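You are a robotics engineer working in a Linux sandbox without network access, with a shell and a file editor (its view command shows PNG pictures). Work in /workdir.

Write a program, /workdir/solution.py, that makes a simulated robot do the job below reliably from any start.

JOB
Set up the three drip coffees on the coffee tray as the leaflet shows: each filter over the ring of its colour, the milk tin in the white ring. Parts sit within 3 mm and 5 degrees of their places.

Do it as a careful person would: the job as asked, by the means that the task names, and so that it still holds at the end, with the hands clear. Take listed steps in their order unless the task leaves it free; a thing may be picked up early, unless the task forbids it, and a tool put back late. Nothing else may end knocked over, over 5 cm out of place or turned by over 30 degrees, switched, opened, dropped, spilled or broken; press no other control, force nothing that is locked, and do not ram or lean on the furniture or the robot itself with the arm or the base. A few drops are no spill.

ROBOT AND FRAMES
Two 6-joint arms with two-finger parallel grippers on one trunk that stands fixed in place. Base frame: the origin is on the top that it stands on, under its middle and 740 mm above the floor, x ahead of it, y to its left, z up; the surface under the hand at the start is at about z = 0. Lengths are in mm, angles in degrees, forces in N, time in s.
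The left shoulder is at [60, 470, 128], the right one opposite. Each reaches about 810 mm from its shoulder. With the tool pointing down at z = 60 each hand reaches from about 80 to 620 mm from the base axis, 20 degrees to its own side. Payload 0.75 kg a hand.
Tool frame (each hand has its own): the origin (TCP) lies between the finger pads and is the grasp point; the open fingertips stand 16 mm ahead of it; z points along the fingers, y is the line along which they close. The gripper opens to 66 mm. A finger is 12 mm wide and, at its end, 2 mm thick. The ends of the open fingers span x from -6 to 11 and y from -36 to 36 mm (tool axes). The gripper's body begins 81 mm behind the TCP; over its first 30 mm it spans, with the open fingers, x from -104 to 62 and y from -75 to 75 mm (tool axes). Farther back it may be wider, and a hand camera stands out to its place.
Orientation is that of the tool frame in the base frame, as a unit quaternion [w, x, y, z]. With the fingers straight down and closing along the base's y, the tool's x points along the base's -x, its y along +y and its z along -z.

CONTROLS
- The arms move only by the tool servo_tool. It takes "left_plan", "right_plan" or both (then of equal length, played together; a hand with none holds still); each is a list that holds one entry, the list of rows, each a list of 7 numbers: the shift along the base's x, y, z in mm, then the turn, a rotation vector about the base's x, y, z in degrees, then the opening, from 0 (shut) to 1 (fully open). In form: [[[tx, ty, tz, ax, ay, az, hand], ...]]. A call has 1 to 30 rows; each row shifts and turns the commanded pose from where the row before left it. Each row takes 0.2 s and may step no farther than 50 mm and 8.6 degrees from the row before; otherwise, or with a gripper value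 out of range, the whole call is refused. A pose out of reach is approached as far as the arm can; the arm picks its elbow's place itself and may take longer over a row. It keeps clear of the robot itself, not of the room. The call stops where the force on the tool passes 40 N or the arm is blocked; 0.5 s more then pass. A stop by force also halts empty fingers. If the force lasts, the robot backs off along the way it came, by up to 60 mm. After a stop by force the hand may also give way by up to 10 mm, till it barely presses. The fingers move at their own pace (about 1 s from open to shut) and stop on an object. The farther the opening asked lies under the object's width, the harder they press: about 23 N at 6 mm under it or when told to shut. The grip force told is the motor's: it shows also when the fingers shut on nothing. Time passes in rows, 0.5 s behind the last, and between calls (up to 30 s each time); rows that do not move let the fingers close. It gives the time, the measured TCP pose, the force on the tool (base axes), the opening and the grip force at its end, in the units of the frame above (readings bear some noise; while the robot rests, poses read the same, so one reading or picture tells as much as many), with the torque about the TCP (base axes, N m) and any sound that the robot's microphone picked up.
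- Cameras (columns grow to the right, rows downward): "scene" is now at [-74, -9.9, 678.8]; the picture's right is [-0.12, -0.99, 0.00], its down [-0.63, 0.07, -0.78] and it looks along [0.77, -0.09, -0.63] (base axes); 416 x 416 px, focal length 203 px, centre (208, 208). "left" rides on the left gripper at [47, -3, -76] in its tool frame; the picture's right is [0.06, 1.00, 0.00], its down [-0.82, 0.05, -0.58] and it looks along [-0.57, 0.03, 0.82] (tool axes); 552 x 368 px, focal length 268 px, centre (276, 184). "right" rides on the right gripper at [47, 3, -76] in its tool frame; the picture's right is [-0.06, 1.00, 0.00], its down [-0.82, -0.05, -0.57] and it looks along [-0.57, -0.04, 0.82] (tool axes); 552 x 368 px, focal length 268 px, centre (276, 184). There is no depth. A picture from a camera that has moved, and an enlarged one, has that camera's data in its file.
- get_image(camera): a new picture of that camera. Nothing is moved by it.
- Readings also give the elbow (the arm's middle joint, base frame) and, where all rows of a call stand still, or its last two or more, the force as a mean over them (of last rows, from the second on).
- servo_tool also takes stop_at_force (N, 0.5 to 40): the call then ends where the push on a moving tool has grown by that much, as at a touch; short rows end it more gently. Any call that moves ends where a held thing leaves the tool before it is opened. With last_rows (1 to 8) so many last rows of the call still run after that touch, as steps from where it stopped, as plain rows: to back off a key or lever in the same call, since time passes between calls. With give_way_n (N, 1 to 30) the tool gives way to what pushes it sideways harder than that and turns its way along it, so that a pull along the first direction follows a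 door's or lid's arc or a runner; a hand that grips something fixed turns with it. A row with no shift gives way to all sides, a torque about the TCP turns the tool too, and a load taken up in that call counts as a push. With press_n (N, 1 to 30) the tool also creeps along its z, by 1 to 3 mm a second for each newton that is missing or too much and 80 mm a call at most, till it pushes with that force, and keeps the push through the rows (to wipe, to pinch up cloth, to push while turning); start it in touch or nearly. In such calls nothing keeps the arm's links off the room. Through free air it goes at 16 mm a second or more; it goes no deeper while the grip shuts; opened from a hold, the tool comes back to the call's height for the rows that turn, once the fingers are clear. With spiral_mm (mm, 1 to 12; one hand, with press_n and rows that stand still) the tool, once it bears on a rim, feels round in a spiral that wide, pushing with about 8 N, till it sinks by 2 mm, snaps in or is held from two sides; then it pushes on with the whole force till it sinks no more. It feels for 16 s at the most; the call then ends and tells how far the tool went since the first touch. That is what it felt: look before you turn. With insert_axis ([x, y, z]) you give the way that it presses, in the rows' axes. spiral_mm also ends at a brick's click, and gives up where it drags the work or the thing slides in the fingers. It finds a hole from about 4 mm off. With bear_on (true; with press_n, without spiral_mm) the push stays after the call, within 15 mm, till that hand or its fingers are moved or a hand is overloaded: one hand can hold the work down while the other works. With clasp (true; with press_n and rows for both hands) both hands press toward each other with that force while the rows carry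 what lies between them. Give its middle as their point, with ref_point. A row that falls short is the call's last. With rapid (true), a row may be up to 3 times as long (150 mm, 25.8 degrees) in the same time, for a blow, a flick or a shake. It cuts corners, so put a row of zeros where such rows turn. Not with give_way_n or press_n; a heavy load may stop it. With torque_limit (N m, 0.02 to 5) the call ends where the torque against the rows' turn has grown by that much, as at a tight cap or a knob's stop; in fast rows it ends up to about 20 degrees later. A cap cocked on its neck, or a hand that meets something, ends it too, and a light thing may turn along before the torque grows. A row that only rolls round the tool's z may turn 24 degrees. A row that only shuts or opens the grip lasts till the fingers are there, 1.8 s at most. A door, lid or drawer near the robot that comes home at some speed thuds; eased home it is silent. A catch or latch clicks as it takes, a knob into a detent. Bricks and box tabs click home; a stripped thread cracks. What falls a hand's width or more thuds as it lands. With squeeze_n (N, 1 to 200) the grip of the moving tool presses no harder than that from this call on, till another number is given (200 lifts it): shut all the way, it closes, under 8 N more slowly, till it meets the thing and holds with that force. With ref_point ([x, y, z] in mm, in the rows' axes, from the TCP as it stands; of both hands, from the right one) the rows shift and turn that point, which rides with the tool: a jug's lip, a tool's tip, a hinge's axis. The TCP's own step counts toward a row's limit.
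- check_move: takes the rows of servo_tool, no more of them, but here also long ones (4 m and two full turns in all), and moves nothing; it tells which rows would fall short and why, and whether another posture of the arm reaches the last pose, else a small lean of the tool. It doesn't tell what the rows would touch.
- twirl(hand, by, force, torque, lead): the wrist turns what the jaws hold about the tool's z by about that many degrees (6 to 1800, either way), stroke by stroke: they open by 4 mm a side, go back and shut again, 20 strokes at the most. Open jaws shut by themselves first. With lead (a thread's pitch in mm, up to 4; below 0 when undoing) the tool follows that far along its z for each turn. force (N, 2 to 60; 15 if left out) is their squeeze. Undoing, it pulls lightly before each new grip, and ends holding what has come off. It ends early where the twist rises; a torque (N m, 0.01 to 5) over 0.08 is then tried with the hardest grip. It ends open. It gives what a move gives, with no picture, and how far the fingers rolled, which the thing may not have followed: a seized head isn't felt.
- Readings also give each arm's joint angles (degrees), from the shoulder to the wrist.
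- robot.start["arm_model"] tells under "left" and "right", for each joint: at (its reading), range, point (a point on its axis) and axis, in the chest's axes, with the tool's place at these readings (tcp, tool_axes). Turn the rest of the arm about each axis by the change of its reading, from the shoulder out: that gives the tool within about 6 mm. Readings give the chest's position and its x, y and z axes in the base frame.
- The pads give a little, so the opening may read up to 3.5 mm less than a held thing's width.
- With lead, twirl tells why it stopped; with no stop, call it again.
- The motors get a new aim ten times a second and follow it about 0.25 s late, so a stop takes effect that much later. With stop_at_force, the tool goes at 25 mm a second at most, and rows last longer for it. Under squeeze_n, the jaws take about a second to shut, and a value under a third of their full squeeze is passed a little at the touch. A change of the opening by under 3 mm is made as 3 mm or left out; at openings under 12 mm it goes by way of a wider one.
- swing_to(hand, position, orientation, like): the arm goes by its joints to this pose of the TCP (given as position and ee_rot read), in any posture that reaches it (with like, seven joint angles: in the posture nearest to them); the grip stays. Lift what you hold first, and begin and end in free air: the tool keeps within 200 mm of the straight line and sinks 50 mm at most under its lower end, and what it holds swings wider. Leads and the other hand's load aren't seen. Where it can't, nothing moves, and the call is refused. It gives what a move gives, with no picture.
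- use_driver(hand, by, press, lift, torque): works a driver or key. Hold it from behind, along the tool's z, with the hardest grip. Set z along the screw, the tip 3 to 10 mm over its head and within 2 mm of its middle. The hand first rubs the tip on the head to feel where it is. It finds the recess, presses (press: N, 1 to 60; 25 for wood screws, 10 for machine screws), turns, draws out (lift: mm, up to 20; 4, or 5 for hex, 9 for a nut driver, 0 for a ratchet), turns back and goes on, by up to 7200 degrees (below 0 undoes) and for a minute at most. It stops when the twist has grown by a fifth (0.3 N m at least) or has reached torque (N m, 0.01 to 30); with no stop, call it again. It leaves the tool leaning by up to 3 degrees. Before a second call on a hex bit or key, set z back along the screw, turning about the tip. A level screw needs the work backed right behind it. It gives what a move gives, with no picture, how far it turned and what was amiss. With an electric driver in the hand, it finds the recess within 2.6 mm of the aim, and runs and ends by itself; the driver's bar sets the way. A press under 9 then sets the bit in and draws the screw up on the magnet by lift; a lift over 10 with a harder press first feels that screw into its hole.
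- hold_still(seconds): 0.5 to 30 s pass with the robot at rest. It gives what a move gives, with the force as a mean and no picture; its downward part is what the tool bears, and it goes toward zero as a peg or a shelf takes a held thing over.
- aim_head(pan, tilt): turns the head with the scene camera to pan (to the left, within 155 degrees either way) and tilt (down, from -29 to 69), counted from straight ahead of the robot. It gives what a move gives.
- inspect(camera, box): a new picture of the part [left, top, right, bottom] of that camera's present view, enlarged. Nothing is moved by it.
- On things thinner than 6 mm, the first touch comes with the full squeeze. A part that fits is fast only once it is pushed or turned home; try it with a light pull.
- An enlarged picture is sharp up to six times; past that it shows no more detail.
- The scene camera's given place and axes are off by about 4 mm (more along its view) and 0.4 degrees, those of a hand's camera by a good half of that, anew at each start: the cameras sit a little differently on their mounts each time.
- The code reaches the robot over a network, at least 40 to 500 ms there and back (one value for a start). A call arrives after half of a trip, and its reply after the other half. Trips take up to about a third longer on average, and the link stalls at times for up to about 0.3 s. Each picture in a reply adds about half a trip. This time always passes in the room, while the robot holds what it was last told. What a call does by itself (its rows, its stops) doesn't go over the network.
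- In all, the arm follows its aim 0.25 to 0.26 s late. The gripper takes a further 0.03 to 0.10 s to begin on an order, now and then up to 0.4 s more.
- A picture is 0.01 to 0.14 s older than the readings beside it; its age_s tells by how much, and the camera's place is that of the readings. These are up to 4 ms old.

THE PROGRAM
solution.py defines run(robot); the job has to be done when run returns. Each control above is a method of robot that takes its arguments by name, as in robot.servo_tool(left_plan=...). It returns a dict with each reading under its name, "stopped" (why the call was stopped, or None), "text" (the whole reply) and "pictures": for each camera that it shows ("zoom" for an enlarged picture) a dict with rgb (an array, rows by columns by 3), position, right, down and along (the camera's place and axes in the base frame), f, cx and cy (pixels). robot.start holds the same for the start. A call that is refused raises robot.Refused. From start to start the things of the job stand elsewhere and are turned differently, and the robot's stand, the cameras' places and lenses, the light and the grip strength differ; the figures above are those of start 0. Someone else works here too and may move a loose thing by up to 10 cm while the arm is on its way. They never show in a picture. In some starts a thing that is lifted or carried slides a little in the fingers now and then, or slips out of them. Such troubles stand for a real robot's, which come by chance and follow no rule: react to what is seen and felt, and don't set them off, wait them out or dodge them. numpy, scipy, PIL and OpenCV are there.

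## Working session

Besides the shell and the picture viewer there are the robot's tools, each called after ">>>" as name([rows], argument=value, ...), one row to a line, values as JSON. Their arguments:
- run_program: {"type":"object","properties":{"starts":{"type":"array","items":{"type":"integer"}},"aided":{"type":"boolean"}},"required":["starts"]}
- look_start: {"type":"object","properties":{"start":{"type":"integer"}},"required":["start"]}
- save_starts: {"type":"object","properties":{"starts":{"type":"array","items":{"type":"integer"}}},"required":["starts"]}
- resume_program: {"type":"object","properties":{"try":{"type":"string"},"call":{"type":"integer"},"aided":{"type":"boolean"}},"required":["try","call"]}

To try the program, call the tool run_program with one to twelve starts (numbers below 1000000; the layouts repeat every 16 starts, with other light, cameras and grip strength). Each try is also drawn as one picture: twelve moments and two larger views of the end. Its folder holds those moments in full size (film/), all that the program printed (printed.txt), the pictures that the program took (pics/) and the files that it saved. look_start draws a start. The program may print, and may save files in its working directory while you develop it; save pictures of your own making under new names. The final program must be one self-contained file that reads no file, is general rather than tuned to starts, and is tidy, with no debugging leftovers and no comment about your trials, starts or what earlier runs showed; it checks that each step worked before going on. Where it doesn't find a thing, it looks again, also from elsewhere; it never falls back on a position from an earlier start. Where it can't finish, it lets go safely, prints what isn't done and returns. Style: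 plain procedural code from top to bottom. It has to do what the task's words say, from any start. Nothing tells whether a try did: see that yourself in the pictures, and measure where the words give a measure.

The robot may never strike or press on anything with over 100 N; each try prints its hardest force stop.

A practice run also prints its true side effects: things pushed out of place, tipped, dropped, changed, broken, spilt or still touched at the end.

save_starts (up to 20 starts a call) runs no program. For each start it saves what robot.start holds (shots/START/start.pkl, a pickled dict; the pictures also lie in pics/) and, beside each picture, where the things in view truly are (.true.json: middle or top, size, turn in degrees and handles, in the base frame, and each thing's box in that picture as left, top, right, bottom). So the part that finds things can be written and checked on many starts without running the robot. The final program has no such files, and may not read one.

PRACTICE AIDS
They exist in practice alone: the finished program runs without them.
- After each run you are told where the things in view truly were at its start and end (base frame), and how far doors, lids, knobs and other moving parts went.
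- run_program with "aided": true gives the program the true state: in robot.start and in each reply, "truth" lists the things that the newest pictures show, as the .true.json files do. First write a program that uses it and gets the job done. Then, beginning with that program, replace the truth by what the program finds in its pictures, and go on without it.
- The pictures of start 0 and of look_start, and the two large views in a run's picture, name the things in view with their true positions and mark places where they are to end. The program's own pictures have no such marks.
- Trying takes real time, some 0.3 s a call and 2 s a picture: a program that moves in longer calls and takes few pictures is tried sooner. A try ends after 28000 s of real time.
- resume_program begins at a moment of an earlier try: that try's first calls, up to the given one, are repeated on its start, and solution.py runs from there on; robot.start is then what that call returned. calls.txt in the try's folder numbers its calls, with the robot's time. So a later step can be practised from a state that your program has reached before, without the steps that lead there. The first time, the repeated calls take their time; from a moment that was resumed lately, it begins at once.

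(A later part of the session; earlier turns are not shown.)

```bash
cd /workdir; cat src/f_plan.py
```

```text
# ---------------------------------------------------------------- planning

# For each kind: how low the fingertips go on it, the top and the width of what they
# pinch, and how far the fingers open to take it and to let it go.
GRIPS = {"glass": (65, 80, 57.5, 66, 66), "tin": (35, 52, 50, 66, 62),
         "plate": (10, 17, 56, 66, 66), "chamber": (47, 62, 57, 66, 66),
         "disc": (23.5, 32, 12.8, 34, 18), "lid": (18, 29, 15, 36, 28)}
# The same for a fallen part, which is taken round its body or its rim; a plate by its foot.
SIDE_GRIPS = {"glass": (45, 70, 56, 66, 66), "tin": (20, 45, 50, 66, 66),
              "plate": (5.7, 0, 47.5, 62, 66), "chamber": (19, 42, 57, 66, 66),
              "disc": (-10.5, 40, 48, 62, 62), "lid": (-5, 40, 59.5, 66, 66)}
# For each kind: what it sits in, its height over that part's underside, how deep it dips
# in, and how far from that part's middle it may be aimed.
SEATS = {"tin": ("ring", 0, 12, 0), "glass": ("ring", 0, 12, 0), "plate": ("glass", 73.5, 6.5, 1.5),
         "chamber": ("plate", 8.5, 8.5, 0.9), "disc": ("chamber", 22, 40, 0.5),
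         "lid": ("chamber", 56, 6, 0.7)}
STEPS = [("tin", "glass"), ("plate",), ("chamber",), ("disc",), ("lid",)]
LEANS = np.r_[0, 8, 14, 19, 24:52:4, 52:74:3] * DEG
SIDE_LEANS = np.array([74, 80, 88, 96, 104, 120, 136, 152, 168]) * DEG
SWERVES = np.r_[-96:-24:12, -24:24:8, 24:97:12] * DEG
BACK_OFF, LIFT, HOVER = 50.0, 16.0, 10.0
SPARE_REACH, AMPLE_ROOM = 7.0, 16.0
EXTRA_MOVE, AWKWARD = 3.0, 12.0


def distance_map(profile):
    """The distance from a part over (height + 100, radius), at two cells a millimetre."""
    free = np.ones((560, 280), np.uint8)
    cv2.fillPoly(free, [np.int32(np.rint(np.array(profile) * 2 + [0, 200]))], 0)
    return cv2.distanceTransform(free, cv2.DIST_L2, cv2.DIST_MASK_PRECISE) / 2


DISTANCES = {kind: distance_map(shape["solid"]) for kind, shape in SHAPES.items()}


def clearance(points, margins, parts, blocks=()):
    """For each row of points, the least distance to the parts and blocks, less the margins."""
    shape, points = points.shape[:2], points.reshape(-1, 3)
    margins = np.tile(margins, shape[0])
    gaps = margins + AMPLE_ROOM
    for planes in blocks:
        gaps = np.minimum(gaps, (planes[:, :3] @ points.T + planes[:, 3:]).max(0))
    beyond = np.sum(points ** 2, 1) - (gaps.clip(0) + 52) ** 2
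    for part in parts:
        middle = middle_of(part)
        near = np.flatnonzero(beyond + middle @ middle < points @ (2 * middle))
        for kind, origin, axes in pieces_of(part) if len(near) else []:
            local = (points[near] - origin) @ axes
            row = np.clip(2 * local[:, 2] + 200.5, 0, 559).astype(int)
            column = np.minimum(2 * np.hypot(local[:, 0], local[:, 1]) + 0.5, 279).astype(int)
            gaps[near] = np.minimum(gaps[near], DISTANCES[kind][row, column])
    return (gaps - margins).reshape(shape).min(1)


def ground_of(world):
    """The table, the robot's own feet, the mat and the tray, as blocks."""
    mat = slab(*[(z, MAT_FROM[0], MAT_TO[0], MAT_FROM[1], MAT_TO[1]) for z in (0, -50)])
    tray = slab(*[(z, -TRAY_HALF, TRAY_HALF, -TRAY_HALF, TRAY_HALF) for z in (0, -50)])
    feet = [(SHOULDER[hand] - 40 * UP, 90) for hand in HANDS] + [(POST_TOP, 60)]
    stands = [planes_of(box_corners(top - [half, half, 200], top + [half, half, 0]))
              for top, half in feet]
    return [np.array([[0, 0, 1.0, 0]])] + stands + [
        placed_planes(planes_of(corners), world[name]["p"], world[name]["R"])
        for name, corners in (("mat", mat), ("tray", tray))]


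def robot_points(hand, poses, opening, load=None):
    """Points on the arm and its load at each pose, and the room that each point needs."""
    load = np.zeros((0, 3)) if load is None else load
    finger = FINGER_SKIN + [0, opening / 2, 0]
    finger_margin = 1 + np.clip(-10 - FINGER_SKIN[:, 2], 0, 50) / 10
    tool = np.vstack([finger, finger * [1, -1, 1], GRIPPER_SKIN, load])
    margins = np.r_[finger_margin, finger_margin, np.full(len(GRIPPER_SKIN), 7.0), np.zeros(len(load)),
                    np.full(10, 18.0), np.linspace(52, 36, 10)]
    shares = np.linspace(0, 1, 10)[:, None]
    points = []
    for position, axes in poses:
        q, _ = inverse(hand, position, axes)
        beam = about_z(q[0]) @ about_y(q[1])[:, 2] * UPPER_ARM
        shoulder, elbow, wrist = forward(hand, q)[3][1:4]
        points.append(np.vstack([tool @ axes.T + position, shoulder + (0.3 + 0.7 * shares) * beam,
                                 elbow + shares * (wrist - elbow)]))
    return np.array(points), margins


def heading_of(hand, position):
    return np.arctan2(position[1] - SHOULDER[hand][1], position[0] - SHOULDER[hand][0])


def nearer_hand(place):
    return min(HANDS, key=lambda hand: np.linalg.norm(place - SHOULDER[hand]))


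def yaw_of(axes):
    return np.arctan2(axes[1, 0], axes[0, 0])


def aligning(start, end):
    """The least turn that takes one direction to another."""
    hinge = np.cross(start, end)
    return turn(unit(hinge) * np.arctan2(np.linalg.norm(hinge), start @ end))


def shifted(pose, shift):
    return pose[0] + shift, pose[1]


def backed_off(pose, distance):
    return shifted(pose, -distance * pose[1][:, 2])


def grip_of(part, lean):
    return (SIDE_GRIPS if lean > LEANS[-1] else GRIPS)[part["kind"]]


def gripping(part, lean, azimuth):
    """The tool's pose that pinches the part in the middle of the pads.

    The lean and the azimuth count as if the part stood upright.
    """
    low, top = grip_of(part, lean)[:2]
    pad = PAD @ pointing(0, lean).T
    height = low - (pad[:, 2].min() if low < top else pad[:, 2].max())
    ahead = pad[np.abs(pad[:, 2] + height - low) < abs(top - low), 0].mean()
    frame = aligning(UP, part["R"][:, 2]) @ about_z(azimuth)
    if is_upturned_plate(part):
        frame = aligning(-UP, part["R"][:, 2]) @ about_z(azimuth) @ about_y(np.pi)
    return part["p"] + frame @ [-ahead, 0, height], frame @ pointing(0, lean)


def hold_of(pose, part):
    """The part's place and axes in the tool's frame."""
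    return (part["p"] - pose[0]) @ pose[1], pose[1].T @ part["R"]


def pose_cost(hand, pose, rise, opening, touching, others, world):
    """How awkward it is to work at this pose, from above and from behind; None if it can't be."""
    poses = [backed_off(pose, share * BACK_OFF) for share in (0, 0.2, 0.5, 1)]
    poses.append(shifted(pose, rise * UP))
    reach = min(reach_left(hand, poses[k]) for k in (4, 0, 3))
    if reach < 0:
        return None
    points, margins = robot_points(hand, poses, opening)
    snug = clearance(points[:3], margins, touching, world["ground"]).min()
    if snug < 0 and clearance(points[:3], margins / 2, touching, world["ground"]).min() < 0:
        return None
    room = clearance(points, margins, others, [world["leaflet"]]).min()
    if room < 2:
        return None
    return (max(0, 14 - room) ** 2 / 15 + 6 * max(0, -snug)
            + max(0, 45 - reach) ** 2 / 220 + 2 * max(0, SPARE_REACH - reach))


def tipping(goal, lean):
    """How far a part that is held very much from the side is tipped as it meets the mat."""
    if goal.get("seat") or is_fallen(goal):
        return 0
    flattest = 60 if HEIGHT[goal["kind"]] > 40 else np.interp(lean / DEG, [104, 140], [52, 70])
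    return max(0, lean - flattest * DEG)


def setting_down(goal, lean, azimuth):
    """The part as it is let go at the goal. Leaning fingers reach less deep into a chamber."""
    if goal["kind"] == "disc" and goal.get("seat"):
        return dict(goal, p=goal["p"] + UP * np.interp(lean / DEG, [14, 24, 44, 56], [0, 2.5, 9, 13]))
    tipped = turn(about_z(azimuth)[:, 1] * tipping(goal, lean))
    return dict(goal, p=goal["p"] + UP * lying_offset(goal["kind"], tipped), R=tipped @ goal["R"])


def depth_of(part):
    """How deep a part dips into what it sits in."""
    return SEATS[part["kind"]][2] if part.get("seat") else 0


def likeness(move, hand, lean, taking):
    """One for the same grip as in that move, falling to zero for a quite different one."""
    apart = np.hypot(lean - move["lean"], (taking - move["take"]) / 2)
    return (hand == move["hand"]) * np.exp(-(apart / (12 * DEG)) ** 2)


def upright_grips(part, goal, hand):
    """Ways to hold a standing part, as (effort, lean, azimuth to take it, azimuth to put it)."""
    farthest = max(np.linalg.norm((body["p"] - SHOULDER[hand])[:2]) for body in (part, goal))
    first, second = heading_of(hand, part["p"]), heading_of(hand, goal["p"])
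    for lean, swerve in itertools.product(LEANS, SWERVES):
        if farthest > 600 + 215 * np.sin(lean + tilt_of(part)):
            continue
        fall = setting_down(goal, lean, 0)["p"][2] - goal["p"][2]
        turned = first + swerve + yaw_of(goal["R"]) - yaw_of(part["R"]) - second
        for last in [within_half_turn(turned)] if part["kind"] == "chamber" else SWERVES[3:-3]:
            effort = (8 + 10 * lean ** 2) * lean ** 2 + 2.5 * swerve ** 2 + 6 * last ** 2 + fall
            yield effort, lean, first + swerve, second + last


def side_grips(part, goal, hand):
    """The same for a fallen part, to stand it on the mat or to lay it down elsewhere."""
    most_tipping = (30 if HEIGHT[part["kind"]] > 40 else 53) * DEG
    first, second = top_heading(part), heading_of(hand, goal["p"])
    for lean, roll in itertools.product(SIDE_LEANS, SWERVES / 2):
        if goal.get("seat") or tipping(goal, lean) > most_tipping:
            continue
        effort = 10 * tipping(goal, lean) + 4 * (lean - tilt_of(part)) ** 2 + 6 * roll ** 2
        if is_fallen(goal):
            yield effort, lean, first + roll, top_heading(goal) + roll
        else:
            for last in np.arange(-48, 49, 24) * DEG:
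                yield effort + 6 * last ** 2, lean, first + roll, second + last


def foot_grips(part, goal, hand):
    """The same for an upturned plate, to lay it elsewhere or to let it topple over from its edge."""
    first, second = heading_of(hand, part["p"]), heading_of(hand, goal["p"])
    if is_fallen(goal):
        for lean, swerve, last in itertools.product(LEANS, SWERVES, SWERVES[3:-3:2]):
            yield 8 * lean ** 2 + 2.5 * swerve ** 2 + 6 * last ** 2, np.pi + lean, first + swerve, second + last
    elif not goal.get("seat"):
        for lean, swerve, last in itertools.product((141, 145), range(-165, 166, 15), SWERVES):
            yield lean - 136 + 2 * last ** 2, lean * DEG, first + swerve * DEG, second + last


def grips_for(part, goal, hands):
    """All ways to hold the part, from the easiest on. Those like one that failed count as hard."""
    ways = foot_grips if is_upturned_plate(part) else side_grips if is_fallen(part) else upright_grips
    grips = []
    for hand in hands:
        for effort, lean, first, last in ways(part, goal, hand):
            effort += 8 * sum(likeness(move, hand, lean, first) for move in part.get("failed", []))
            grips.append((effort, hand, lean, first, last))
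    return sorted(grips)


def moves_for(world, part, goal, others, hands=HANDS):
    """The ways for one hand to take the part to the goal, from the easiest on."""
    seat, under = goal.get("seat"), [other for other in others if other is part.get("seat")]
    near_goal = [other for other in others if other is not seat]
    near_part = [other for other in others if other is not part.get("seat")]
    take_costs, put_costs, ready = {}, {}, []
    for effort, hand, lean, first, last in grips_for(part, goal, hands):
        while ready and ready[0]["cost"] <= effort:
            yield ready.pop(0)
        wide, narrow = grip_of(part, lean)[3:]
        landed = setting_down(goal, lean, last)
        rise = HOVER + max(0, goal["p"][2] + depth_of(goal) - landed["p"][2])
        if (hand, lean, last) not in put_costs:
            put_costs[hand, lean, last] = pose_cost(
                hand, gripping(landed, lean, last), rise, narrow,
                [landed] + [seat] * (seat is not None), near_goal, world)
        if put_costs[hand, lean, last] is None:
            continue
        if (hand, lean, first) not in take_costs:
            take_costs[hand, lean, first] = pose_cost(
                hand, gripping(part, lean, first), LIFT + depth_of(part), wide,
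                [part] + under, near_part, world)
        if take_costs[hand, lean, first] is not None:
            cost = effort + put_costs[hand, lean, last] + take_costs[hand, lean, first]
            ready.append({"cost": cost, "hand": hand, "lean": lean, "take": first, "put": last,
                          "part": part, "goal": landed, "rise": rise})
            ready.sort(key=lambda move: move["cost"])
    yield from ready


def lean_and_roll(hand, pose):
    """The tool's heading from the shoulder, its lean as a turn seen from there, and its roll."""
    heading = heading_of(hand, pose[0])
    axes = about_z(-heading) @ pose[1]
    lean = aligning(-UP, axes[:, 2])
    return np.r_[heading, turn_of(lean), yaw_of(lean.T @ axes @ pointing(0, 0).T)]


def poses_between(hand, start, end, shares):
    """Poses on the straight way; the tool turns the way that the wrist can follow."""
    first, last = lean_and_roll(hand, start), lean_and_roll(hand, end)
    return [(start[0] + share * (end[0] - start[0]),
             about_z(angles[0]) @ turn(angles[1:4]) @ pointing(angles[4], 0))
            for share, angles in zip(shares, first + np.outer(shares, last - first))]


def distance_between(start, end):
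    """The way from pose to pose, with a degree of turn counted as four millimetres."""
    return max(np.linalg.norm(end[0] - start[0]),
               4 * np.linalg.norm(turn_of(end[1] @ start[1].T)) / DEG)


def raised(hand, pose, height, drawn_in):
    """The pose lifted to a height, and drawn in as far as it must be to stay in reach."""
    inward = -about_z(heading_of(hand, pose[0]))[:, 0]
    pose = shifted(pose, max(0, height - pose[0][2]) * UP + drawn_in * inward)
    for _ in range(12):
        missing = SPARE_REACH - inverse(hand, *pose)[1]
        if missing <= 0:
            break
        pose = shifted(pose, (missing + 2) * inward)
    return pose


def low_way(hand, start, end, room_of):
    """The corners of a low way from pose to pose that keeps clear of things, or None."""
    ends, narrow = room_of([start, end]), None
    for drawn_in, height in itertools.product((0, 60), range(30, 330, 20)):
        if height < min(start[0][2], end[0][2]) - 20:
            continue
        corners = [start, *(raised(hand, pose, height, drawn_in) for pose in (start, end)), end]
        poses = [pose for a, b in zip(corners, corners[1:]) for pose in poses_between(
            hand, a, b, np.linspace(0, 1, int(distance_between(a, b) / 14) + 2)[1:])]
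        if min(reach_left(hand, pose) for pose in poses) < min(4, reach_left(hand, start)):
            continue
        places = np.array([pose[0] for pose in poses])
        needed = np.minimum(ends[0] - 1 + 0.25 * np.linalg.norm(places - start[0], axis=1),
                            ends[1] - 1 + 0.25 * np.linalg.norm(places - end[0], axis=1))
        room = room_of(poses)
        if (room >= np.minimum(needed, 14)).all():
            return corners[1:]
        if narrow is None and (room >= np.minimum(needed, 7)).all():
            narrow = corners[1:]
    return narrow


def room_for(world, hand, opening, obstacles, load, poses):
    blocks = world["ground"] + [world["leaflet"]]
    return clearance(*robot_points(hand, poses, opening, load), obstacles, blocks)


def route(world, hand, start, end, opening, obstacles, load=None):
    """The corners of a way, or None. Where the hand can't just rise, it first steps aside."""
    room_of = partial(room_for, world, hand, opening, obstacles, load)
    if corners := low_way(hand, start, end, room_of):
        return corners
    steps = [about_z(degrees * DEG) @ [25, 0, 10] for degrees in range(0, 360, 30)]
    step = max(steps, key=lambda step: (reach_left(hand, shifted(start, step)) > 4, room_of(
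        [shifted(start, step + height * UP) for height in range(0, 100, 15)]).min()))
    rooms = room_of([shifted(start, share * step) for share in (0, 0.3, 0.6, 1)])
    if rooms.min() < min(rooms[0] - 1, 7):
        return None
    corners = low_way(hand, shifted(start, step), end, room_of)
    return corners and [shifted(start, step)] + corners


def load_of(part, hold):
    return skin_of_part(part) @ hold[1].T + hold[0]


def can_carry(world, move, others):
    """Whether there is a way from the lifted part to the place over its goal."""
    part, lean = move["part"], move["lean"]
    taking = gripping(part, lean, move["take"])
    start = shifted(taking, (LIFT + depth_of(part)) * UP)
    end = shifted(gripping(move["goal"], lean, move["put"]), move["rise"] * UP)
    load = load_of(part, hold_of(taking, part))
    return route(world, move["hand"], start, end, grip_of(part, lean)[2], others, load) is not None


def best_move(world, part, goal, others, hands=HANDS):
    for move in itertools.islice(moves_for(world, part, goal, others, hands), 0, 24, 3):
        if can_carry(world, move, others):
            return move
    return None


def placed_part(world, kind, ring):
    """The part of this kind that is set up over the ring, or the ring itself."""
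    if kind == "ring":
        return world["rings"][ring]
    return next((part for part in world["parts"]
                 if part["kind"] == kind and part.get("ring") == ring), None)


def rings_for(kind):
    return ("white",) if kind == "tin" else COLOURS


def goal_of(world, kind, ring):
    """Where a part of this kind belongs over the ring, by what stands there so far."""
    below, height, _, play = SEATS[kind]
    seat = placed_part(world, below, ring) or goal_of(world, below, ring)
    inward = (world["rings"][ring]["p"] - seat["p"]) * [1, 1, 0]
    place = seat["p"] + height * UP + unit(inward) * min(play, np.linalg.norm(inward))
    goal = new_part(kind, None, place, world["tray"]["R"] @ about_z(np.pi / 2))
    return dict(goal, seat=seat, ring=ring, handles=True)


def open_goals(world, kinds):
    return [goal_of(world, kind, ring) for kind in kinds for ring in rings_for(kind)
            if placed_part(world, kind, ring) is None]


def foreseen(world, part, goal):
    """What will stand around when the part's turn comes, at the most."""
    step = next(k for k, kinds in enumerate(STEPS) if part["kind"] in kinds)
    earlier = sum(STEPS[:step], ())
    staying = [other for other in standing(world, part)
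               if other["kind"] not in earlier or other.get("ring")]
    own = (goal["kind"], goal["seat"]["kind"])
    coming = [other for other in open_goals(world, earlier + STEPS[step])
              if other["ring"] != goal["ring"] or other["kind"] not in own]
    return staying + coming


def later_cost(world, part, goal, hands=HANDS):
    """The cost of taking the part straight to its goal when its turn comes."""
    move = best_move(world, part, goal, foreseen(world, part, goal), hands)
    return np.inf if move is None else move["cost"]


def known_cost(world, part, goal):
    costs = part.setdefault("costs", {})
    if goal["ring"] not in costs:
        costs[goal["ring"]] = later_cost(world, part, goal)
    return costs[goal["ring"]]


def pairings(world, kind):
    """The loose parts of a kind, each with its goal and the cost of taking it straight there."""
    parts = [part for part in world["parts"] if part["kind"] == kind and not part.get("ring")]
    goals = open_goals(world, [kind])
    costs = {(i, j): known_cost(world, part, goal) for i, part in enumerate(parts)
             for j, goal in enumerate(goals) if part["colour"] in (None, goal["ring"])}
    orders = [list(enumerate(order)) for order in itertools.permutations(range(len(goals)), len(parts))]
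    best = min((order for order in orders if all(pair in costs for pair in order)), default=[],
               key=lambda order: sum(min(costs[i, j], 30) + 0.002 * np.linalg.norm(
                   parts[i]["p"] - goals[j]["p"]) for i, j in order))
    return [(parts[i], goals[j], costs[i, j]) for i, j in sorted(best, key=lambda pair: pair[1])]


def room_at(world, part, spot):
    """The free room around the part if it stood at the spot."""
    size = 40 if part["kind"] == "chamber" else RADIUS[part["kind"]]
    return min((np.linalg.norm((spot - middle_of(other))[:2]) - RADIUS[other["kind"]]
                for other in world["parts"] if other is not part), default=1e4) - size


def free_spots(world, part):
    """Level places on the mat with room around them, each with the room that it has."""
    mat, tray = world["mat"], world["tray"]
    spots = []
    for x, y in itertools.product(np.arange(MAT_FROM[0] + FOOT + 8, MAT_TO[0] - FOOT - 6, 18),
                                  np.arange(MAT_FROM[1] + FOOT + 8, MAT_TO[1] - FOOT - 6, 18)):
        spot = mat["p"] + mat["R"] @ [x, y, 0]
        off_tray = np.maximum(np.abs((spot - tray["p"]) @ tray["R"])[:2] - TRAY_HALF, 0)
        room = min(np.linalg.norm(off_tray) - RADIUS[part["kind"]], room_at(world, part, spot))
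        if room > 8:
            spots.append((spot, room))
    return spots


def stretch(hand, place):
    """A rough cost of working that far from the shoulder."""
    return (max(0, np.linalg.norm((place - SHOULDER[hand])[:2]) - 540) / 70) ** 2


def stop_at(part, spot, hand, goal):
    """The part as it should stand at a spot for this hand to take it on to the goal."""
    turned = heading_of(hand, spot) - heading_of(hand, goal["p"])
    return dict(part, p=np.array(spot), R=about_z(turned) @ goal["R"], seat=None, ring=None,
                handles=not is_fallen(part))


def imagined(world, gone, come=()):
    """The world as it would be without some parts, and with some others."""
    kept = [part for part in world["parts"] if not any(part is other for other in gone)]
    return dict(world, parts=[*come, *kept])


def parking_move(world, part, goal):
    """A move to a spot on the mat from which the part can later be taken to its goal."""
    options = [(min(stretch(first, part["p"]) + stretch(first, spot) for first in HANDS)
                + 2 * stretch(second, spot) + 2 * stretch(second, goal["p"]) + max(0, 35 - room) / 6
                + np.linalg.norm(spot - part["p"]) / 300, second, tuple(spot), room)
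               for spot, room in free_spots(world, part) for second in HANDS]
    tried, found = [], []
    for _, second, spot, room in sorted(options):
        if len(tried) == 14 or len(found) == 3:
            break
        if any(hand == second and np.hypot(spot[0] - x, spot[1] - y) < 40 for hand, x, y, _ in tried):
            continue
        tried.append((second, *spot))
        stop = stop_at(part, spot, second, goal)
        move = best_move(world, part, stop, standing(world, part))
        then = imagined(world, [part], [stop])
        if move and (onward := later_cost(then, stop, goal, [second])) < np.inf:
            found.append(dict(move, cost=move["cost"] + max(0, 25 - room) / 6 + EXTRA_MOVE + onward))
    return min(found, key=lambda move: move["cost"], default=None)


def shared_stops(world, part, goal):
    """The part as it would stand at spots that both hands reach."""
    spots = sorted(free_spots(world, part), key=lambda pair: max(0, 35 - pair[1]) / 6 + sum(
        stretch(hand, pair[0]) for hand in HANDS))
    spots = [spot for spot, _ in spots[:9:4]]
    if room_at(world, part, world["tray"]["p"]) > 20:
        spots.insert(0, world["tray"]["p"])
    return [stop_at(part, spot, nearer_hand(goal["p"]), goal) for spot in spots]


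def laid_at(part, spot, heading):
    """A fallen part as it would lie at a spot, with its top toward the heading."""
    axes = about_z(heading - top_heading(part)) @ part["R"]
    return dict(part, p=spot + lying_offset(part["kind"], axes), R=axes)


def lying_stops(world, part, _):
    """A fallen part as it would lie at roomy spots in easy reach, turned in several ways."""
    hand = nearer_hand(part["p"])
    spots = sorted(free_spots(world, part), key=lambda pair: max(0, 45 - pair[1]) / 6 + abs(
        np.linalg.norm((pair[0] - SHOULDER[hand])[:2]) - 450) / 50)
    return [laid_at(part, spot, heading_of(hand, spot) + degrees * DEG)
            for spot, _ in spots[:9:4] for degrees in (110, -110, 0)]


def passing_move(world, part, goal):
    """A move to a stop from which the part can be parked."""
    for stop in (lying_stops if is_fallen(part) else shared_stops)(world, part, goal):
        move = best_move(world, part, stop, standing(world, part))
        if move and (onward := parking_move(imagined(world, [part], [stop]), stop, goal)):
            return dict(move, cost=move["cost"] + EXTRA_MOVE + onward["cost"])
    return None


def fetching_move(world, part, goal, cost):
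    """A first move that makes the part's way to its goal cheaper than the given cost, or None."""
    best = None
    for plan in (parking_move, passing_move):
        move = plan(world, part, goal) if cost > AWKWARD else None
        if move and move["cost"] < cost:
            best, cost = move, move["cost"]
    return best


def can_take(world, part):
    return any(moves_for(world, part, dict(part, seat=None), standing(world, part)))


def neighbours_of(world, part):
    """The loose parts around a part, from the nearest on."""
    others = [other for other in world["parts"] if other is not part and not other.get("ring")]
    return sorted(others, key=lambda other: np.linalg.norm(other["p"] - part["p"]))[:5]


def in_the_way(world, part):
    """The fewest neighbours that have to go for a hand to get at the part."""
    groups = (group for count in range(4)
              for group in itertools.combinations(neighbours_of(world, part), count))
    return next((group for group in groups if can_take(imagined(world, group), part)), ())


def clearing_move(world, part, neighbours):
    """A move that takes one of these neighbours to a roomy spot, out of the way to the part."""
    for other in [other for other in neighbours if other.get("cleared", 0) < 2]:
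        apart = np.linalg.norm(other["p"] - part["p"])
        spots = [(np.linalg.norm(spot - other["p"]) / 40 - min(room, 35) / 4, tuple(spot))
                 for spot, room in free_spots(world, other)
                 if np.linalg.norm(spot - part["p"]) > apart + 50]
        for _, spot in sorted(spots)[:40:5]:
            stop = dict(other, p=np.array(spot), R=about_z(yaw_of(other["R"])), seat=None)
            move = best_move(world, other, stop, standing(world, other))
            if move and can_take(imagined(world, neighbours, [stop]), part):
                other["cleared"] = other.get("cleared", 0) + 1
                return move
    return None


def next_move(world):
    """The next move: setting a part right, fetching one that lies badly, or the leaflet's next part."""
    for part in world["parts"]:
        if part.pop("again", False):
            goal = goal_of(world, part["kind"], part["ring"])
            if move := best_move(world, part, goal, standing(world, part)):
                return move
    kinds = next((kinds for kinds in STEPS if open_goals(world, kinds)), None)
    if kinds is None:
        return None
    pairs = [pair for step in STEPS for kind in step for pair in pairings(world, kind)]
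    for part, goal, _ in pairs:
        astray = is_fallen(part) or part["p"][2] > TRAY_TOP - 5
        if astray and (move := parking_move(world, part, goal)):
            return move
    for part, goal, cost in sorted(pairs, key=lambda pair: pair[2] < np.inf):
        if "weighed" not in part["costs"]:
            move = fetching_move(world, part, goal, cost)
            if move is None and cost == np.inf:
                move = clearing_move(world, part, in_the_way(world, part))
            if move:
                return move
            part["costs"]["weighed"] = True
    due = [(part, goal) for part, goal, _ in pairs if part["kind"] in kinds]
    for part, goal in due:
        if move := best_move(world, part, goal, standing(world, part)):
            return move
    for part, goal in due:
        blocking = in_the_way(world, part) or neighbours_of(world, part)[:2]
        if move := fetching_move(world, part, goal, np.inf) or clearing_move(world, part, blocking):
            return move
    return None
```

```bash
cd /workdir; cat src/a_head.py src/b_shapes.py; grep -n "is_fallen" src/*.py | cut -c1-170
```

```text
"""Sets up three drip coffees on the coffee tray, in the order of the leaflet.

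Every part is a turned shape of known profile. Its outline is fitted to the edges in
the head camera's enlarged pictures and in the hand cameras' pictures. The same fits
tell where a hand truly is and how a part sits in the fingers.
Lengths are in mm; angles are in radians unless a name or a comment says degrees.
"""
import itertools
from functools import partial

import cv2
import numpy as np
from scipy.optimize import lsq_linear
from scipy.spatial import ConvexHull
from scipy.spatial.transform import Rotation

UP = np.array([0.0, 0.0, 1.0])
DEG = np.pi / 180

# ---------------------------------------------------------------- the parts

# Profiles as (radius, height). "solid" is the cut through the material, "rims" are the
# circles that show as edges ("under": only from below), and "walls" are the faces that
# show as side outlines.
SHAPES = {
    "glass": {
        "solid": [(0, 0), (24.8, 0), (29, 80), (26, 80), (21.8, 10), (0, 10)],
        "rims": [(29, 80), (26, 80), (24.7, 1.5), (21.8, 10)],
        "walls": [(24.8, 1.5, 28.9, 80)]},
    "tin": {
        "solid": [(0, 0), (25, 0), (25, 52), (0, 52)],
        "rims": [(24.8, 51.7), (24.8, 48), (24.8, 41), (24.8, 11), (24.8, 4), (24.8, 0.3)],
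        "walls": [(24.7, 2, 24.7, 50)]},
    "plate": {
        "solid": [(0, 0), (23.3, 0), (23.3, 6.5), (40, 6.5), (40, 8), (28, 8.5), (28, 17),
                  (25.3, 17), (25.3, 8.5), (0, 8.5)],
        "rims": [(40, 7.9), (27.9, 16.9), (25.3, 16.8), (28, 8.7)],
        "under": [(22.8, 0), (23.7, 6.4), (39.4, 6.4)],
        "walls": []},
    "chamber": {
        "solid": [(0, 0), (23.4, 0), (23.4, 11), (28.4, 16), (28.4, 62), (26, 62), (26, 22),
                  (0, 22)],
        "rims": [(28.5, 62), (26.1, 62), (28.3, 15.8), (23.4, 1.7)],
        "walls": [(28.3, 16, 28.3, 62)]},
    "disc": {
        "solid": [(0, 0), (24, 0), (24, 3), (3, 3), (3, 16), (6.4, 16), (6.4, 32), (0, 32)],
        "rims": [(24.1, 3), (5.6, 32), (6.4, 16.3)],
        "under": [(24.1, 0)],
        "walls": [(6.4, 16, 6.4, 31), (2.9, 3, 2.9, 16)]},
    "lid": {
        "solid": [(0, 0), (24.3, 0), (24.3, 6), (29.8, 6), (29.8, 7.5), (20, 12), (7.5, 14.5),
                  (7.5, 29), (0, 29)],
        "rims": [(29.7, 7.4), (7.2, 28.6), (7.6, 14.6), (24.2, 0.3)],
        "under": [(29.7, 6)],
        "walls": [(7.5, 15, 7.5, 28)]},
    "handle": {
        "solid": [(0, 28), (5.3, 28), (5.3, 40), (0, 40)],
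        "rims": [(4.8, 39.5)],
        "walls": [(5.3, 29, 5.3, 39)]},
    "ring": {
        "solid": [(26.2, 0), (31.2, 0), (31.2, 12), (26.2, 12)],
        "rims": [(31.2, 12), (26.1, 10.9), (31.1, 0.1), (26.2, 0)],
        "walls": []},
}
HANDLE_HEIGHT = 50.0
GRID = 4


def solid_map(profile):
    """The profile as a bitmap over (height, radius), a little shrunk."""
    bitmap = np.zeros((100 * GRID, 100 * GRID), np.uint8)
    cv2.fillPoly(bitmap, [np.int32(np.array(profile) * GRID + [0, 4 * GRID])], 1)
    return cv2.erode(bitmap, np.ones((5, 5), np.uint8)) > 0


SOLIDS = {kind: solid_map(shape["solid"]) for kind, shape in SHAPES.items()}
HEIGHT = {kind: max(z for _, z in shape["solid"]) for kind, shape in SHAPES.items()}
RADIUS = {kind: max(r for r, _ in shape["solid"]) for kind, shape in SHAPES.items()}


def turn(vector):
    return Rotation.from_rotvec(vector).as_matrix()


def turn_of(matrix):
    return Rotation.from_matrix(matrix).as_rotvec()


def about_z(angle):
    c, s = np.cos(angle), np.sin(angle)
    return np.array([[c, -s, 0], [s, c, 0], [0, 0, 1.0]])


def about_y(angle):
    c, s = np.cos(angle), np.sin(angle)
    return np.array([[c, 0, s], [0, 1.0, 0], [-s, 0, c]])


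def unit(vectors):
    return vectors / np.maximum(np.linalg.norm(vectors, axis=-1, keepdims=True), 1e-9)


def within_half_turn(angle):
    """The smallest angle that leaves a pair of handles lying the same way."""
    return (angle + np.pi / 2) % np.pi - np.pi / 2


def new_part(kind, colour, position, rotation=None):
    """A part's place "p" is the middle of its underside, and "R" holds its axes."""
    return {"kind": kind, "colour": colour, "p": np.array(position, float),
            "R": np.eye(3) if rotation is None else np.array(rotation, float)}


def middle_of(part):
    return part["p"] + part["R"][:, 2] * HEIGHT[part["kind"]] / 2


def tilt_of(part):
    return np.arccos(np.clip(part["R"][2, 2], -1, 1))


def is_fallen(part):
    return tilt_of(part) > 55 * DEG


def is_upturned_plate(part):
    return part["kind"] == "plate" and tilt_of(part) > 110 * DEG


def top_heading(part):
    return np.arctan2(part["R"][1, 2], part["R"][0, 2])


def pieces_of(part):
    """The turned shapes that make up a part, each as (kind, origin, axes)."""
    pieces = [(part["kind"], part["p"], part["R"])] if part["kind"] in SHAPES else []
    if part["kind"] == "chamber" and part.get("handles"):
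        hub = part["p"] + HANDLE_HEIGHT * part["R"][:, 2]
        pieces += [("handle", hub, part["R"] @ about_y(side * np.pi / 2)) for side in (1, -1)]
    return pieces


def skin_of_part(part):
    """Points all over a part, in its own frame."""
    around = np.linspace(0, 2 * np.pi, 16, endpoint=False)
    points = []
    for kind, origin, axes in pieces_of(dict(part, p=np.zeros(3), R=np.eye(3))):
        profile = np.array(SHAPES[kind]["solid"], float)
        for r, z in np.vstack([profile, (profile[1:] + profile[:-1]) / 2]):
            circle = np.c_[r * np.cos(around), r * np.sin(around), np.full(16, z)]
            points.append(circle @ axes.T + origin)
    return np.vstack(points)


def skin_in_place(part):
    return skin_of_part(part) @ part["R"].T + part["p"]


def outline(part, eye, spacing):
    """Points and tangents of all the edges of a part, as seen from the eye."""
    points, tangents = [], []
    for start, end in part.get("lines", []):
        count = max(2, int(np.linalg.norm(end - start) / spacing))
        line = start + np.outer((np.arange(count) + 0.5) / count, end - start)
        points.append(line @ part["R"].T + part["p"])
        tangents.append(np.tile(part["R"] @ unit(end - start), (count, 1)))
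    for kind, origin, axes in pieces_of(part):
        ex, ey, ez = (eye - origin) @ axes
        own_points, own_tangents = [], []
        for r, z in SHAPES[kind]["rims"] + (SHAPES[kind].get("under", []) if ez < 0 else []):
            a = np.linspace(0, 2 * np.pi, max(8, int(2 * np.pi * r / spacing)), endpoint=False)
            own_points.append(np.c_[r * np.cos(a), r * np.sin(a), np.full(len(a), z)])
            own_tangents.append(np.c_[-np.sin(a), np.cos(a), np.zeros(len(a))])
        for r0, z0, r1, z1 in SHAPES[kind]["walls"]:
            cosine = (r0 + (r1 - r0) / (z1 - z0) * (ez - z0)) / max(np.hypot(ex, ey), 1e-6)
            if abs(cosine) > 0.9:
                continue
            count = max(2, int((z1 - z0) / spacing))
            for side in (1, -1):
                a = np.arctan2(ey, ex) + side * np.arccos(cosine)
                foot = np.array([r0 * np.cos(a), r0 * np.sin(a), z0])
                wall = np.array([r1 * np.cos(a), r1 * np.sin(a), z1]) - foot
                own_points.append(foot + np.outer((np.arange(count) + 0.5) / count, wall))
                own_tangents.append(np.tile(unit(wall), (count, 1)))
        points.append(np.vstack(own_points) @ axes.T + origin)
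        tangents.append(np.vstack(own_tangents) @ axes.T)
    return np.vstack(points), np.vstack(tangents)


def hidden_by_parts(points, eye, parts):
    """Which of the points an opaque part hides from the eye."""
    hidden = np.zeros(len(points), bool)
    rays = unit(eye - points)
    for part in parts:
        if part["kind"] == "glass":
            continue
        for kind, origin, axes in pieces_of(part):
            size = np.hypot(RADIUS[kind], HEIGHT[kind] / 2)
            to_middle = origin + axes[:, 2] * HEIGHT[kind] / 2 - points
            along = np.sum(to_middle * rays, 1)
            half = np.sqrt(np.maximum(size ** 2 - np.sum(to_middle ** 2, 1) + along ** 2, 0))
            near = np.flatnonzero((half > 0) & (along + half > 1) & ~hidden)
            if not len(near):
                continue
            first = np.maximum(along - half, 0.5)[near, None]
            steps = first + np.linspace(0, 1, 90) * ((along + half)[near, None] - first)
            local = (((points[near] - origin) @ axes)[:, None]
                     + steps[..., None] * (rays[near] @ axes)[:, None])
            column = np.minimum(np.hypot(local[..., 0], local[..., 1]), 99) * GRID
            row = np.clip(local[..., 2] + 4, 0, 99) * GRID
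            hidden[near] = SOLIDS[kind][row.astype(int), column.astype(int)].any(1)
    return hidden


src/b_shapes.py:103:def is_fallen(part):
src/c_vision.py:78:    if part["kind"] not in ("glass", "tin") or not is_fallen(part):
src/c_vision.py:90:    votes = green_edge(view, part) if part["kind"] == "glass" and not is_fallen(part) else []
src/e_survey.py:301:            part["kind"] not in COLOURED and part["colour"] and is_fallen(part)):
src/e_survey.py:331:        if part["kind"] == "tin" and is_fallen(part):
src/f_plan.py:156:    if goal.get("seat") or is_fallen(goal):
src/f_plan.py:203:        if is_fallen(goal):
src/f_plan.py:213:    if is_fallen(goal):
src/f_plan.py:223:    ways = foot_grips if is_upturned_plate(part) else side_grips if is_fallen(part) else upright_grips
src/f_plan.py:454:                handles=not is_fallen(part))
src/f_plan.py:511:    for stop in (lying_stops if is_fallen(part) else shared_stops)(world, part, goal):
src/f_plan.py:573:        astray = is_fallen(part) or part["p"][2] > TRAY_TOP - 5
src/h_look.py:230:    if part["kind"] == "tin" and part["share"] > 0.4 and is_fallen(part):
src/j_job.py:134:    if not is_fallen(goal):
src/j_job.py:159:        if is_fallen(move["goal"]):
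src/j_job.py:220:            for part in list(filter(is_fallen, world["parts"])):
```

```bash
cd /workdir; cat src/i_track.py; sed -n 1,200p runs/027_start7/notes.txt | cut -c1-200 | tail -32
```

```text
# ---------------------------------------------------------------- keeping track of the table

# How far from its ring's middle a part may sit before it is set once more. Those that
# carry others get less, because the offsets add up.
LEEWAY = {"tin": 2.2, "glass": 2.2, "plate": 1.8, "chamber": 1.8, "disc": 2.7, "lid": 2.2}
DISC_PLAY = 1.9


def note_changes(world):
    """Marks where parts were lost, and where the head sees a change that no known part explains."""
    first, now = world["head"]["tones"], world["latest"]["tones"]
    difference = now * np.median((first + 1) / (now + 1)) - first
    mask = np.clip(np.linalg.norm(cv2.GaussianBlur(difference, (0, 0), 0.6), axis=2) / 14 - 0.6, 0, 1)
    mask = cv2.morphologyEx(mask, cv2.MORPH_CLOSE, np.ones((7, 7)))
    for parts, mark in ((world["lost"], 0.5), (world["parts"], 0)):
        for part in parts:
            pixels = project(world["head"], skin_in_place(part))
            shape = cv2.fillConvexPoly(0 * mask, cv2.convexHull(np.int32(np.rint(pixels))), 1)
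            mask = np.maximum(mask, mark * shape) if mark else mask * (1 - shape)
    world["changed"] = cv2.GaussianBlur(mask, (0, 0), 1.2)


def survey(robot, world, area):
    """With both hands parked, an enlarged view of an area of the table."""
    for arm in world["arms"].values():
        park(robot, world, arm)
    whole = robot.get_image(camera="scene")["pictures"]["scene"]
    world["latest"] = view_of(whole)
    world.setdefault("head", world["latest"])
    corners = box_corners([*area[0], 0], [*area[1], 100])
    return head_view(world, stitched(whole, head_tiles(robot, world, corners, 70)))


def first_survey(robot, world):
    """Finds the tray, the mat, the leaflet and the parts. Returns whether the tray was found."""
    for pan, tilt in ((-6, 50), (0, 44), (-12, 56)):
        robot.aim_head(pan=pan, tilt=tilt)
        world.pop("head", None)
        view = survey(robot, world, WORK_AREA)
        if found := find_rings(view, []):
            break
    else:
        return False
    world["rings"], world["tray"] = found
    world["mat"] = find_mat(view, world["tray"])
    refine_head(view, world, False)
    world["mat"] = find_mat(view, world["tray"])
    find_parts(view, world, WORK_AREA)
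    refine_head(view, world, False)
    world["mat"] = find_mat(view, world["tray"])
    refine_head(view, world, True)
    world["leaflet"], world["ground"] = find_leaflet(world["head"]), ground_of(world)
    return True


def forget(world, part):
    """Strikes off a part that isn't where it was thought to be, and what sat on it."""
    world["parts"] = [other for other in world["parts"] if other is not part]
    world["lost"].append(part)
    for other in world["parts"]:
        if other.get("seat") is part:
            forget(world, other)


def follow_tray(view, world):
    """Finds the tray anew if it has been moved, and with it what stands on it."""
    rings = [dict(ring) for ring in world["rings"].values()]
    placed = [part for part in world["parts"] if part.get("ring")]
    support = fit([(view, ring) for ring in rings], [loose(rings, 0.3, 0.1, world["tray"]["p"])],
                  world["parts"], (2, 1.5))
    if sum((share - 0.25) * count for share, count in support) > 0:
        return
    found = find_rings(view, [])
    if found and np.linalg.norm(found[1]["p"] - world["tray"]["p"]) > 3:
        old, new = (unit(each["white"]["p"] - each["red"]["p"]) for each in (world["rings"], found[0]))
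        twist = np.r_[found[1]["p"] - world["tray"]["p"], turn_of(aligning(old, new))]
        for body in placed + list(world["rings"].values()) + [world["tray"]]:
            shift_body(body, twist, world["tray"]["p"])
        world["ground"] = ground_of(world)


def look_over(robot, world, place, height):
    """Takes the nearer hand to where its camera looks down on a place. Returns its arm, or None."""
    hand = nearer_hand(place)
    arm = world["arms"][hand]
    far = np.linalg.norm((place - SHOULDER[hand])[:2])
    pose = overlooking(hand, place, np.interp(far, [180, 480, 640, 760], [100, 400, 470, 500]), height)
    arm["opening"] = FULL_OPENING
    return arm if make_ready(robot, world, arm) and travel(robot, world, arm, pose) else None


def borne_out(robot, world, part):
    """Whether a close look with a hand shows the part where it was found."""
    place = middle_of(part)
    arm = look_over(robot, world, place, 150) or look_over(robot, world, place, 260)
    view = arm and check_place(robot, world, arm, part, 2.0, 3.0)
    return bool(view) and part["share"] - borrowed(view, part, standing(world, part)) > 0.4


def search(robot, world, view, area, likely, least):
    """Looks for the missing parts, fallen ones too, and has a hand check the weaker finds."""
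    found = find_parts(view, world, area, likely, True, least)
    for part in found:
        if part["share"] < 0.8 and not borne_out(robot, world, part):
            forget(world, part)
    return found


def search_by_hand(robot, world):
    """Looks for the missing parts with the hands: where they were last, then all over the mat."""
    mat = world["mat"]
    places = [part["p"] for part in world["lost"][::-1]
              if (part["kind"], part["colour"]) in missing_parts(world)]
    places = places[:4] + [mat["p"] + mat["R"] @ [x, y, 0] for x, y in (
        (150, 100), (110, 330), (-110, 300), (150, -100), (110, -330), (-110, -300))]
    for place in places:
        if not (missing_parts(world) and (arm := look_over(robot, world, place, 235))):
            continue
        view = look(robot, world, arm)
        for part in world["lost"][::-1]:
            if ((part["kind"], part["colour"]) in missing_parts(world) and part.get("ring")
                    and placed_part(world, part["kind"], part["ring"]) is None
                    and placed_part(world, SEATS[part["kind"]][0], part["ring"]) is part["seat"]):
                part["share"] = 0
                if find_again(view, part, standing(world)) > 0.65:
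                    world["parts"].append(part)
                    judge_seat(view, world, part)
        area = np.clip([place[:2] - 150, place[:2] + 150], *TABLE_AREA)
        search(robot, world, view, area, anywhere, 0.5)


def resurvey(robot, world):
    """Looks over the table again, and finds anew the parts that aren't where they were."""
    view = survey(robot, world, TABLE_AREA)
    follow_tray(view, world)
    covered = [part.get("seat") for part in world["parts"]]
    for part in world["parts"]:
        part["costs"] = {}
        if part["kind"] in ("glass", "plate") and any(part is seat for seat in covered):
            continue
        trial = dict(part)
        share, count = fit([(view, trial)], [freedom(world, trial)], standing(world, part))[0]
        if part.get("ring"):
            if count > 25 and share < 0.2:
                forget(world, part)
        elif (share < 0.35 if count > 25 else part.get("doubted")):
            forget(world, part)
        elif share > 0.5 and np.linalg.norm(trial["p"] - part["p"]) > 3:
            part.update(p=trial["p"], R=trial["R"])
    for part in standing(world):
        part.pop("doubted", None)
    note_changes(world)
    likely = partial(changed_at, world)
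    find_parts(view, world, TABLE_AREA, likely, least=0.8)
    for _ in range(3):
        if not search(robot, world, view, TABLE_AREA, likely, 0.42):
            break
    search_by_hand(robot, world)


def make_ready(robot, world, arm):
    """Gets the other hand out of the way. Returns whether this one knows where it is."""
    for other in world["arms"].values():
        if other is not arm:
            park(robot, world, other)
    arm["ready"] = arm.get("ready") or get_bearings(robot, world, arm)
    return arm["ready"]


def measure_reach(robot, world):
    """Gets both hands' bearings, and shifts the map to lie as far away as the arms find it."""
    ways, gains = [], []
    for hand, arm in world["arms"].items():
        make_ready(robot, world, arm)
        heading = heading_of(hand, world["tray"]["p"] + [180, 0, 0])
        pose = SHOULDER[hand] + about_z(heading) @ [720, 0, -100], pointing(heading, 60 * DEG)
        read = forward(hand, joints_for(arm, pose))[:2]
        ways.append(about_z(heading)[:2, 0])
        gains.append(inverse(hand, *read)[1] - inverse(hand, *pose)[1])
    shift = np.r_[np.clip(-np.linalg.solve(ways, gains), -20, 20), 0]
    for body in standing(world) + [world["tray"], world["mat"], world["head"]]:
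        body["p"] = body["p"] + shift
    for arm in world["arms"].values():
        arm["errors"][SHOULDER_SHIFT] += shift
    world["leaflet"], world["ground"] = find_leaflet(world["head"]), ground_of(world)


def set_level(view, world, part, height):
    """Fits a part anew that is known to stand level at that height."""
    rim = part["p"] + part["R"][:, 2] * SHAPES[part["kind"]]["rims"][0][1]
    part.update(p=np.r_[rim[:2], height], R=about_z(yaw_of(part["R"])))
    fit([(view, part)], [loose([part], [1.5, 1.5, 0.2], [0.05, 0.05, 0.5], part["p"])],
        standing(world, part), (2.5, 2, 1.5))


def judge_seat(view, world, part):
    """Notes how a part over its ring is amiss, if it is, and whether to set it once more."""
    goal = goal_of(world, part["kind"], part["ring"])
    seated = abs(part["p"][2] - goal["p"][2]) < 2.5 and tilt_of(part) < 4.5 * DEG
    if seated:
        set_level(view, world, part, goal["p"][2])
    if seated and part["kind"] == "disc":
        aside = (part["p"] - goal["seat"]["p"]) * [1, 1, 0]
        part["p"] = part["p"] - unit(aside) * max(0, np.linalg.norm(aside) - DISC_PLAY)
    off = np.linalg.norm((part["p"] - world["rings"][part["ring"]]["p"])[:2])
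    mendable = np.linalg.norm((part["p"] - goal["p"])[:2]) > 1
    turned = 0
    if part["kind"] == "chamber":
        turned = abs(within_half_turn(yaw_of(part["R"]) - yaw_of(goal["R"])))
    part["fault"] = ("doesn't sit level" if not seated else "is off its place" if off > 3
                     else "is turned" if turned > 5 * DEG else None)
    part["settings"] = part.get("settings", 0) + 1
    part["again"] = (part["settings"] < (5 if part["fault"] else 3)
                     and (not seated or turned > 3 * DEG or off > LEEWAY[part["kind"]] and mendable))


 41 LAID plate:teal [ 622. -198.   98.] [ 0.1 -0.9 -0.5]
 41 RESURVEY
 94 FOUND [('plate:teal', [652.0, -136.0, 16.0], [-0.0, -0.0, 1.0], 0.99)]
 94 TRUTH plate:red [ 500. -285.   16.] tilt 0 ([502.0, -277.0, 17.0], 0, 90.0)
 94 TRUTH plate:gold [500. 131.  17.] tilt 0 ([502.0, 139.0, 17.0], 0, 90.0)
 94 TRUTH plate:teal [ 652. -136.   16.] tilt 0 ([655.0, -128.0, 17.0], 0, -62.0)
 97    look f0.77 d[0.2 0.7 1.4] [-0.1  0.1 -0.2] plate 0.82 [ 0.9 -0.3 -0.5] [ 0.1 -0.  -0. ]
103    ease 5 [0.8 0.9 0.1] tilt 0.3
106    look f0.42 d[0.1 0.  0.1] [-0.  0. -0.] held 0.74 [0.4 0.1 0.1] [-0.2 -0.   0.3] w54.3
111 FORGET plate:teal [ 627.9 -200.9  101.2]
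111 LAID plate:teal [ 621. -197.   98.] [-0.8  0.5 -0.4]
111 RESURVEY
165 FOUND []
165 FOUND [('plate:teal', [586.0, -188.0, 19.0], [-0.03, -0.0, -1.0], 0.97)]
165 TRUTH plate:red [ 500. -285.   16.] tilt 0 ([502.0, -277.0, 17.0], 0, 90.0)
165 TRUTH plate:gold [500. 131.  17.] tilt 0 ([502.0, 139.0, 17.0], 0, 90.0)
165 TRUTH plate:teal [ 586. -188.   19.] tilt 179 ([591.0, -180.0, 17.0], 180, 100.0)
165 MOVE t143 plate:teal [ 586. -188.   28.] -> [ 624. -215.   45.] right lean 145 take -135 put -24 cost 22
168    look f0.87 d[0.2 0.8 1.3] [ 0.  -0.2 -0.1] plate 0.89 [ 2.4 -0.3 -2.7] [-0.5 -1.5  0. ]
174    ease 5 [-0.5  0.1 -0.1] tilt 0.2
177    look f0.74 d[ 0.1 -0.1 -0.1] [-0.   0.1 -0. ] held 0.92 [-0.1  0.   0.8] [0.2 0.4 0.1] w46.2
181    look f0.00 d[-0. -0. -0.] [0. 0. 0.] held 0.72 [-0.4 -0.3  0.5] [-0.   0.3 -0. ] w46.2
184    ease 3 [-0.  -0.5 -1. ] tilt 2.0
187    look f0.38 d[1.  2.1 1.8] [-0.  -0.2  0.3] plate 0.38 [-0.7  0.4 -0.5] [ 0.   1.6 -0.8]
187 AGAIN plate:teal 0.38>0.38 [0. 0. 0.] [0. 0. 0.]
187 FORGET plate:teal [ 623.5 -215.5   44.7]
187 TROUBLE it isn't where it was let go
187 RESULT plate:teal [ 632. -216.   46.] tilt 79 ([599.0, -214.0, 38.0], 47, -30.0)
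187 RESURVEY
240 FOUND [('plate:teal', [587.0, -234.0, 16.0], [0.0, -0.0, 1.0], 0.99)]
240 NOLAY plate
240 END cpu 71
```

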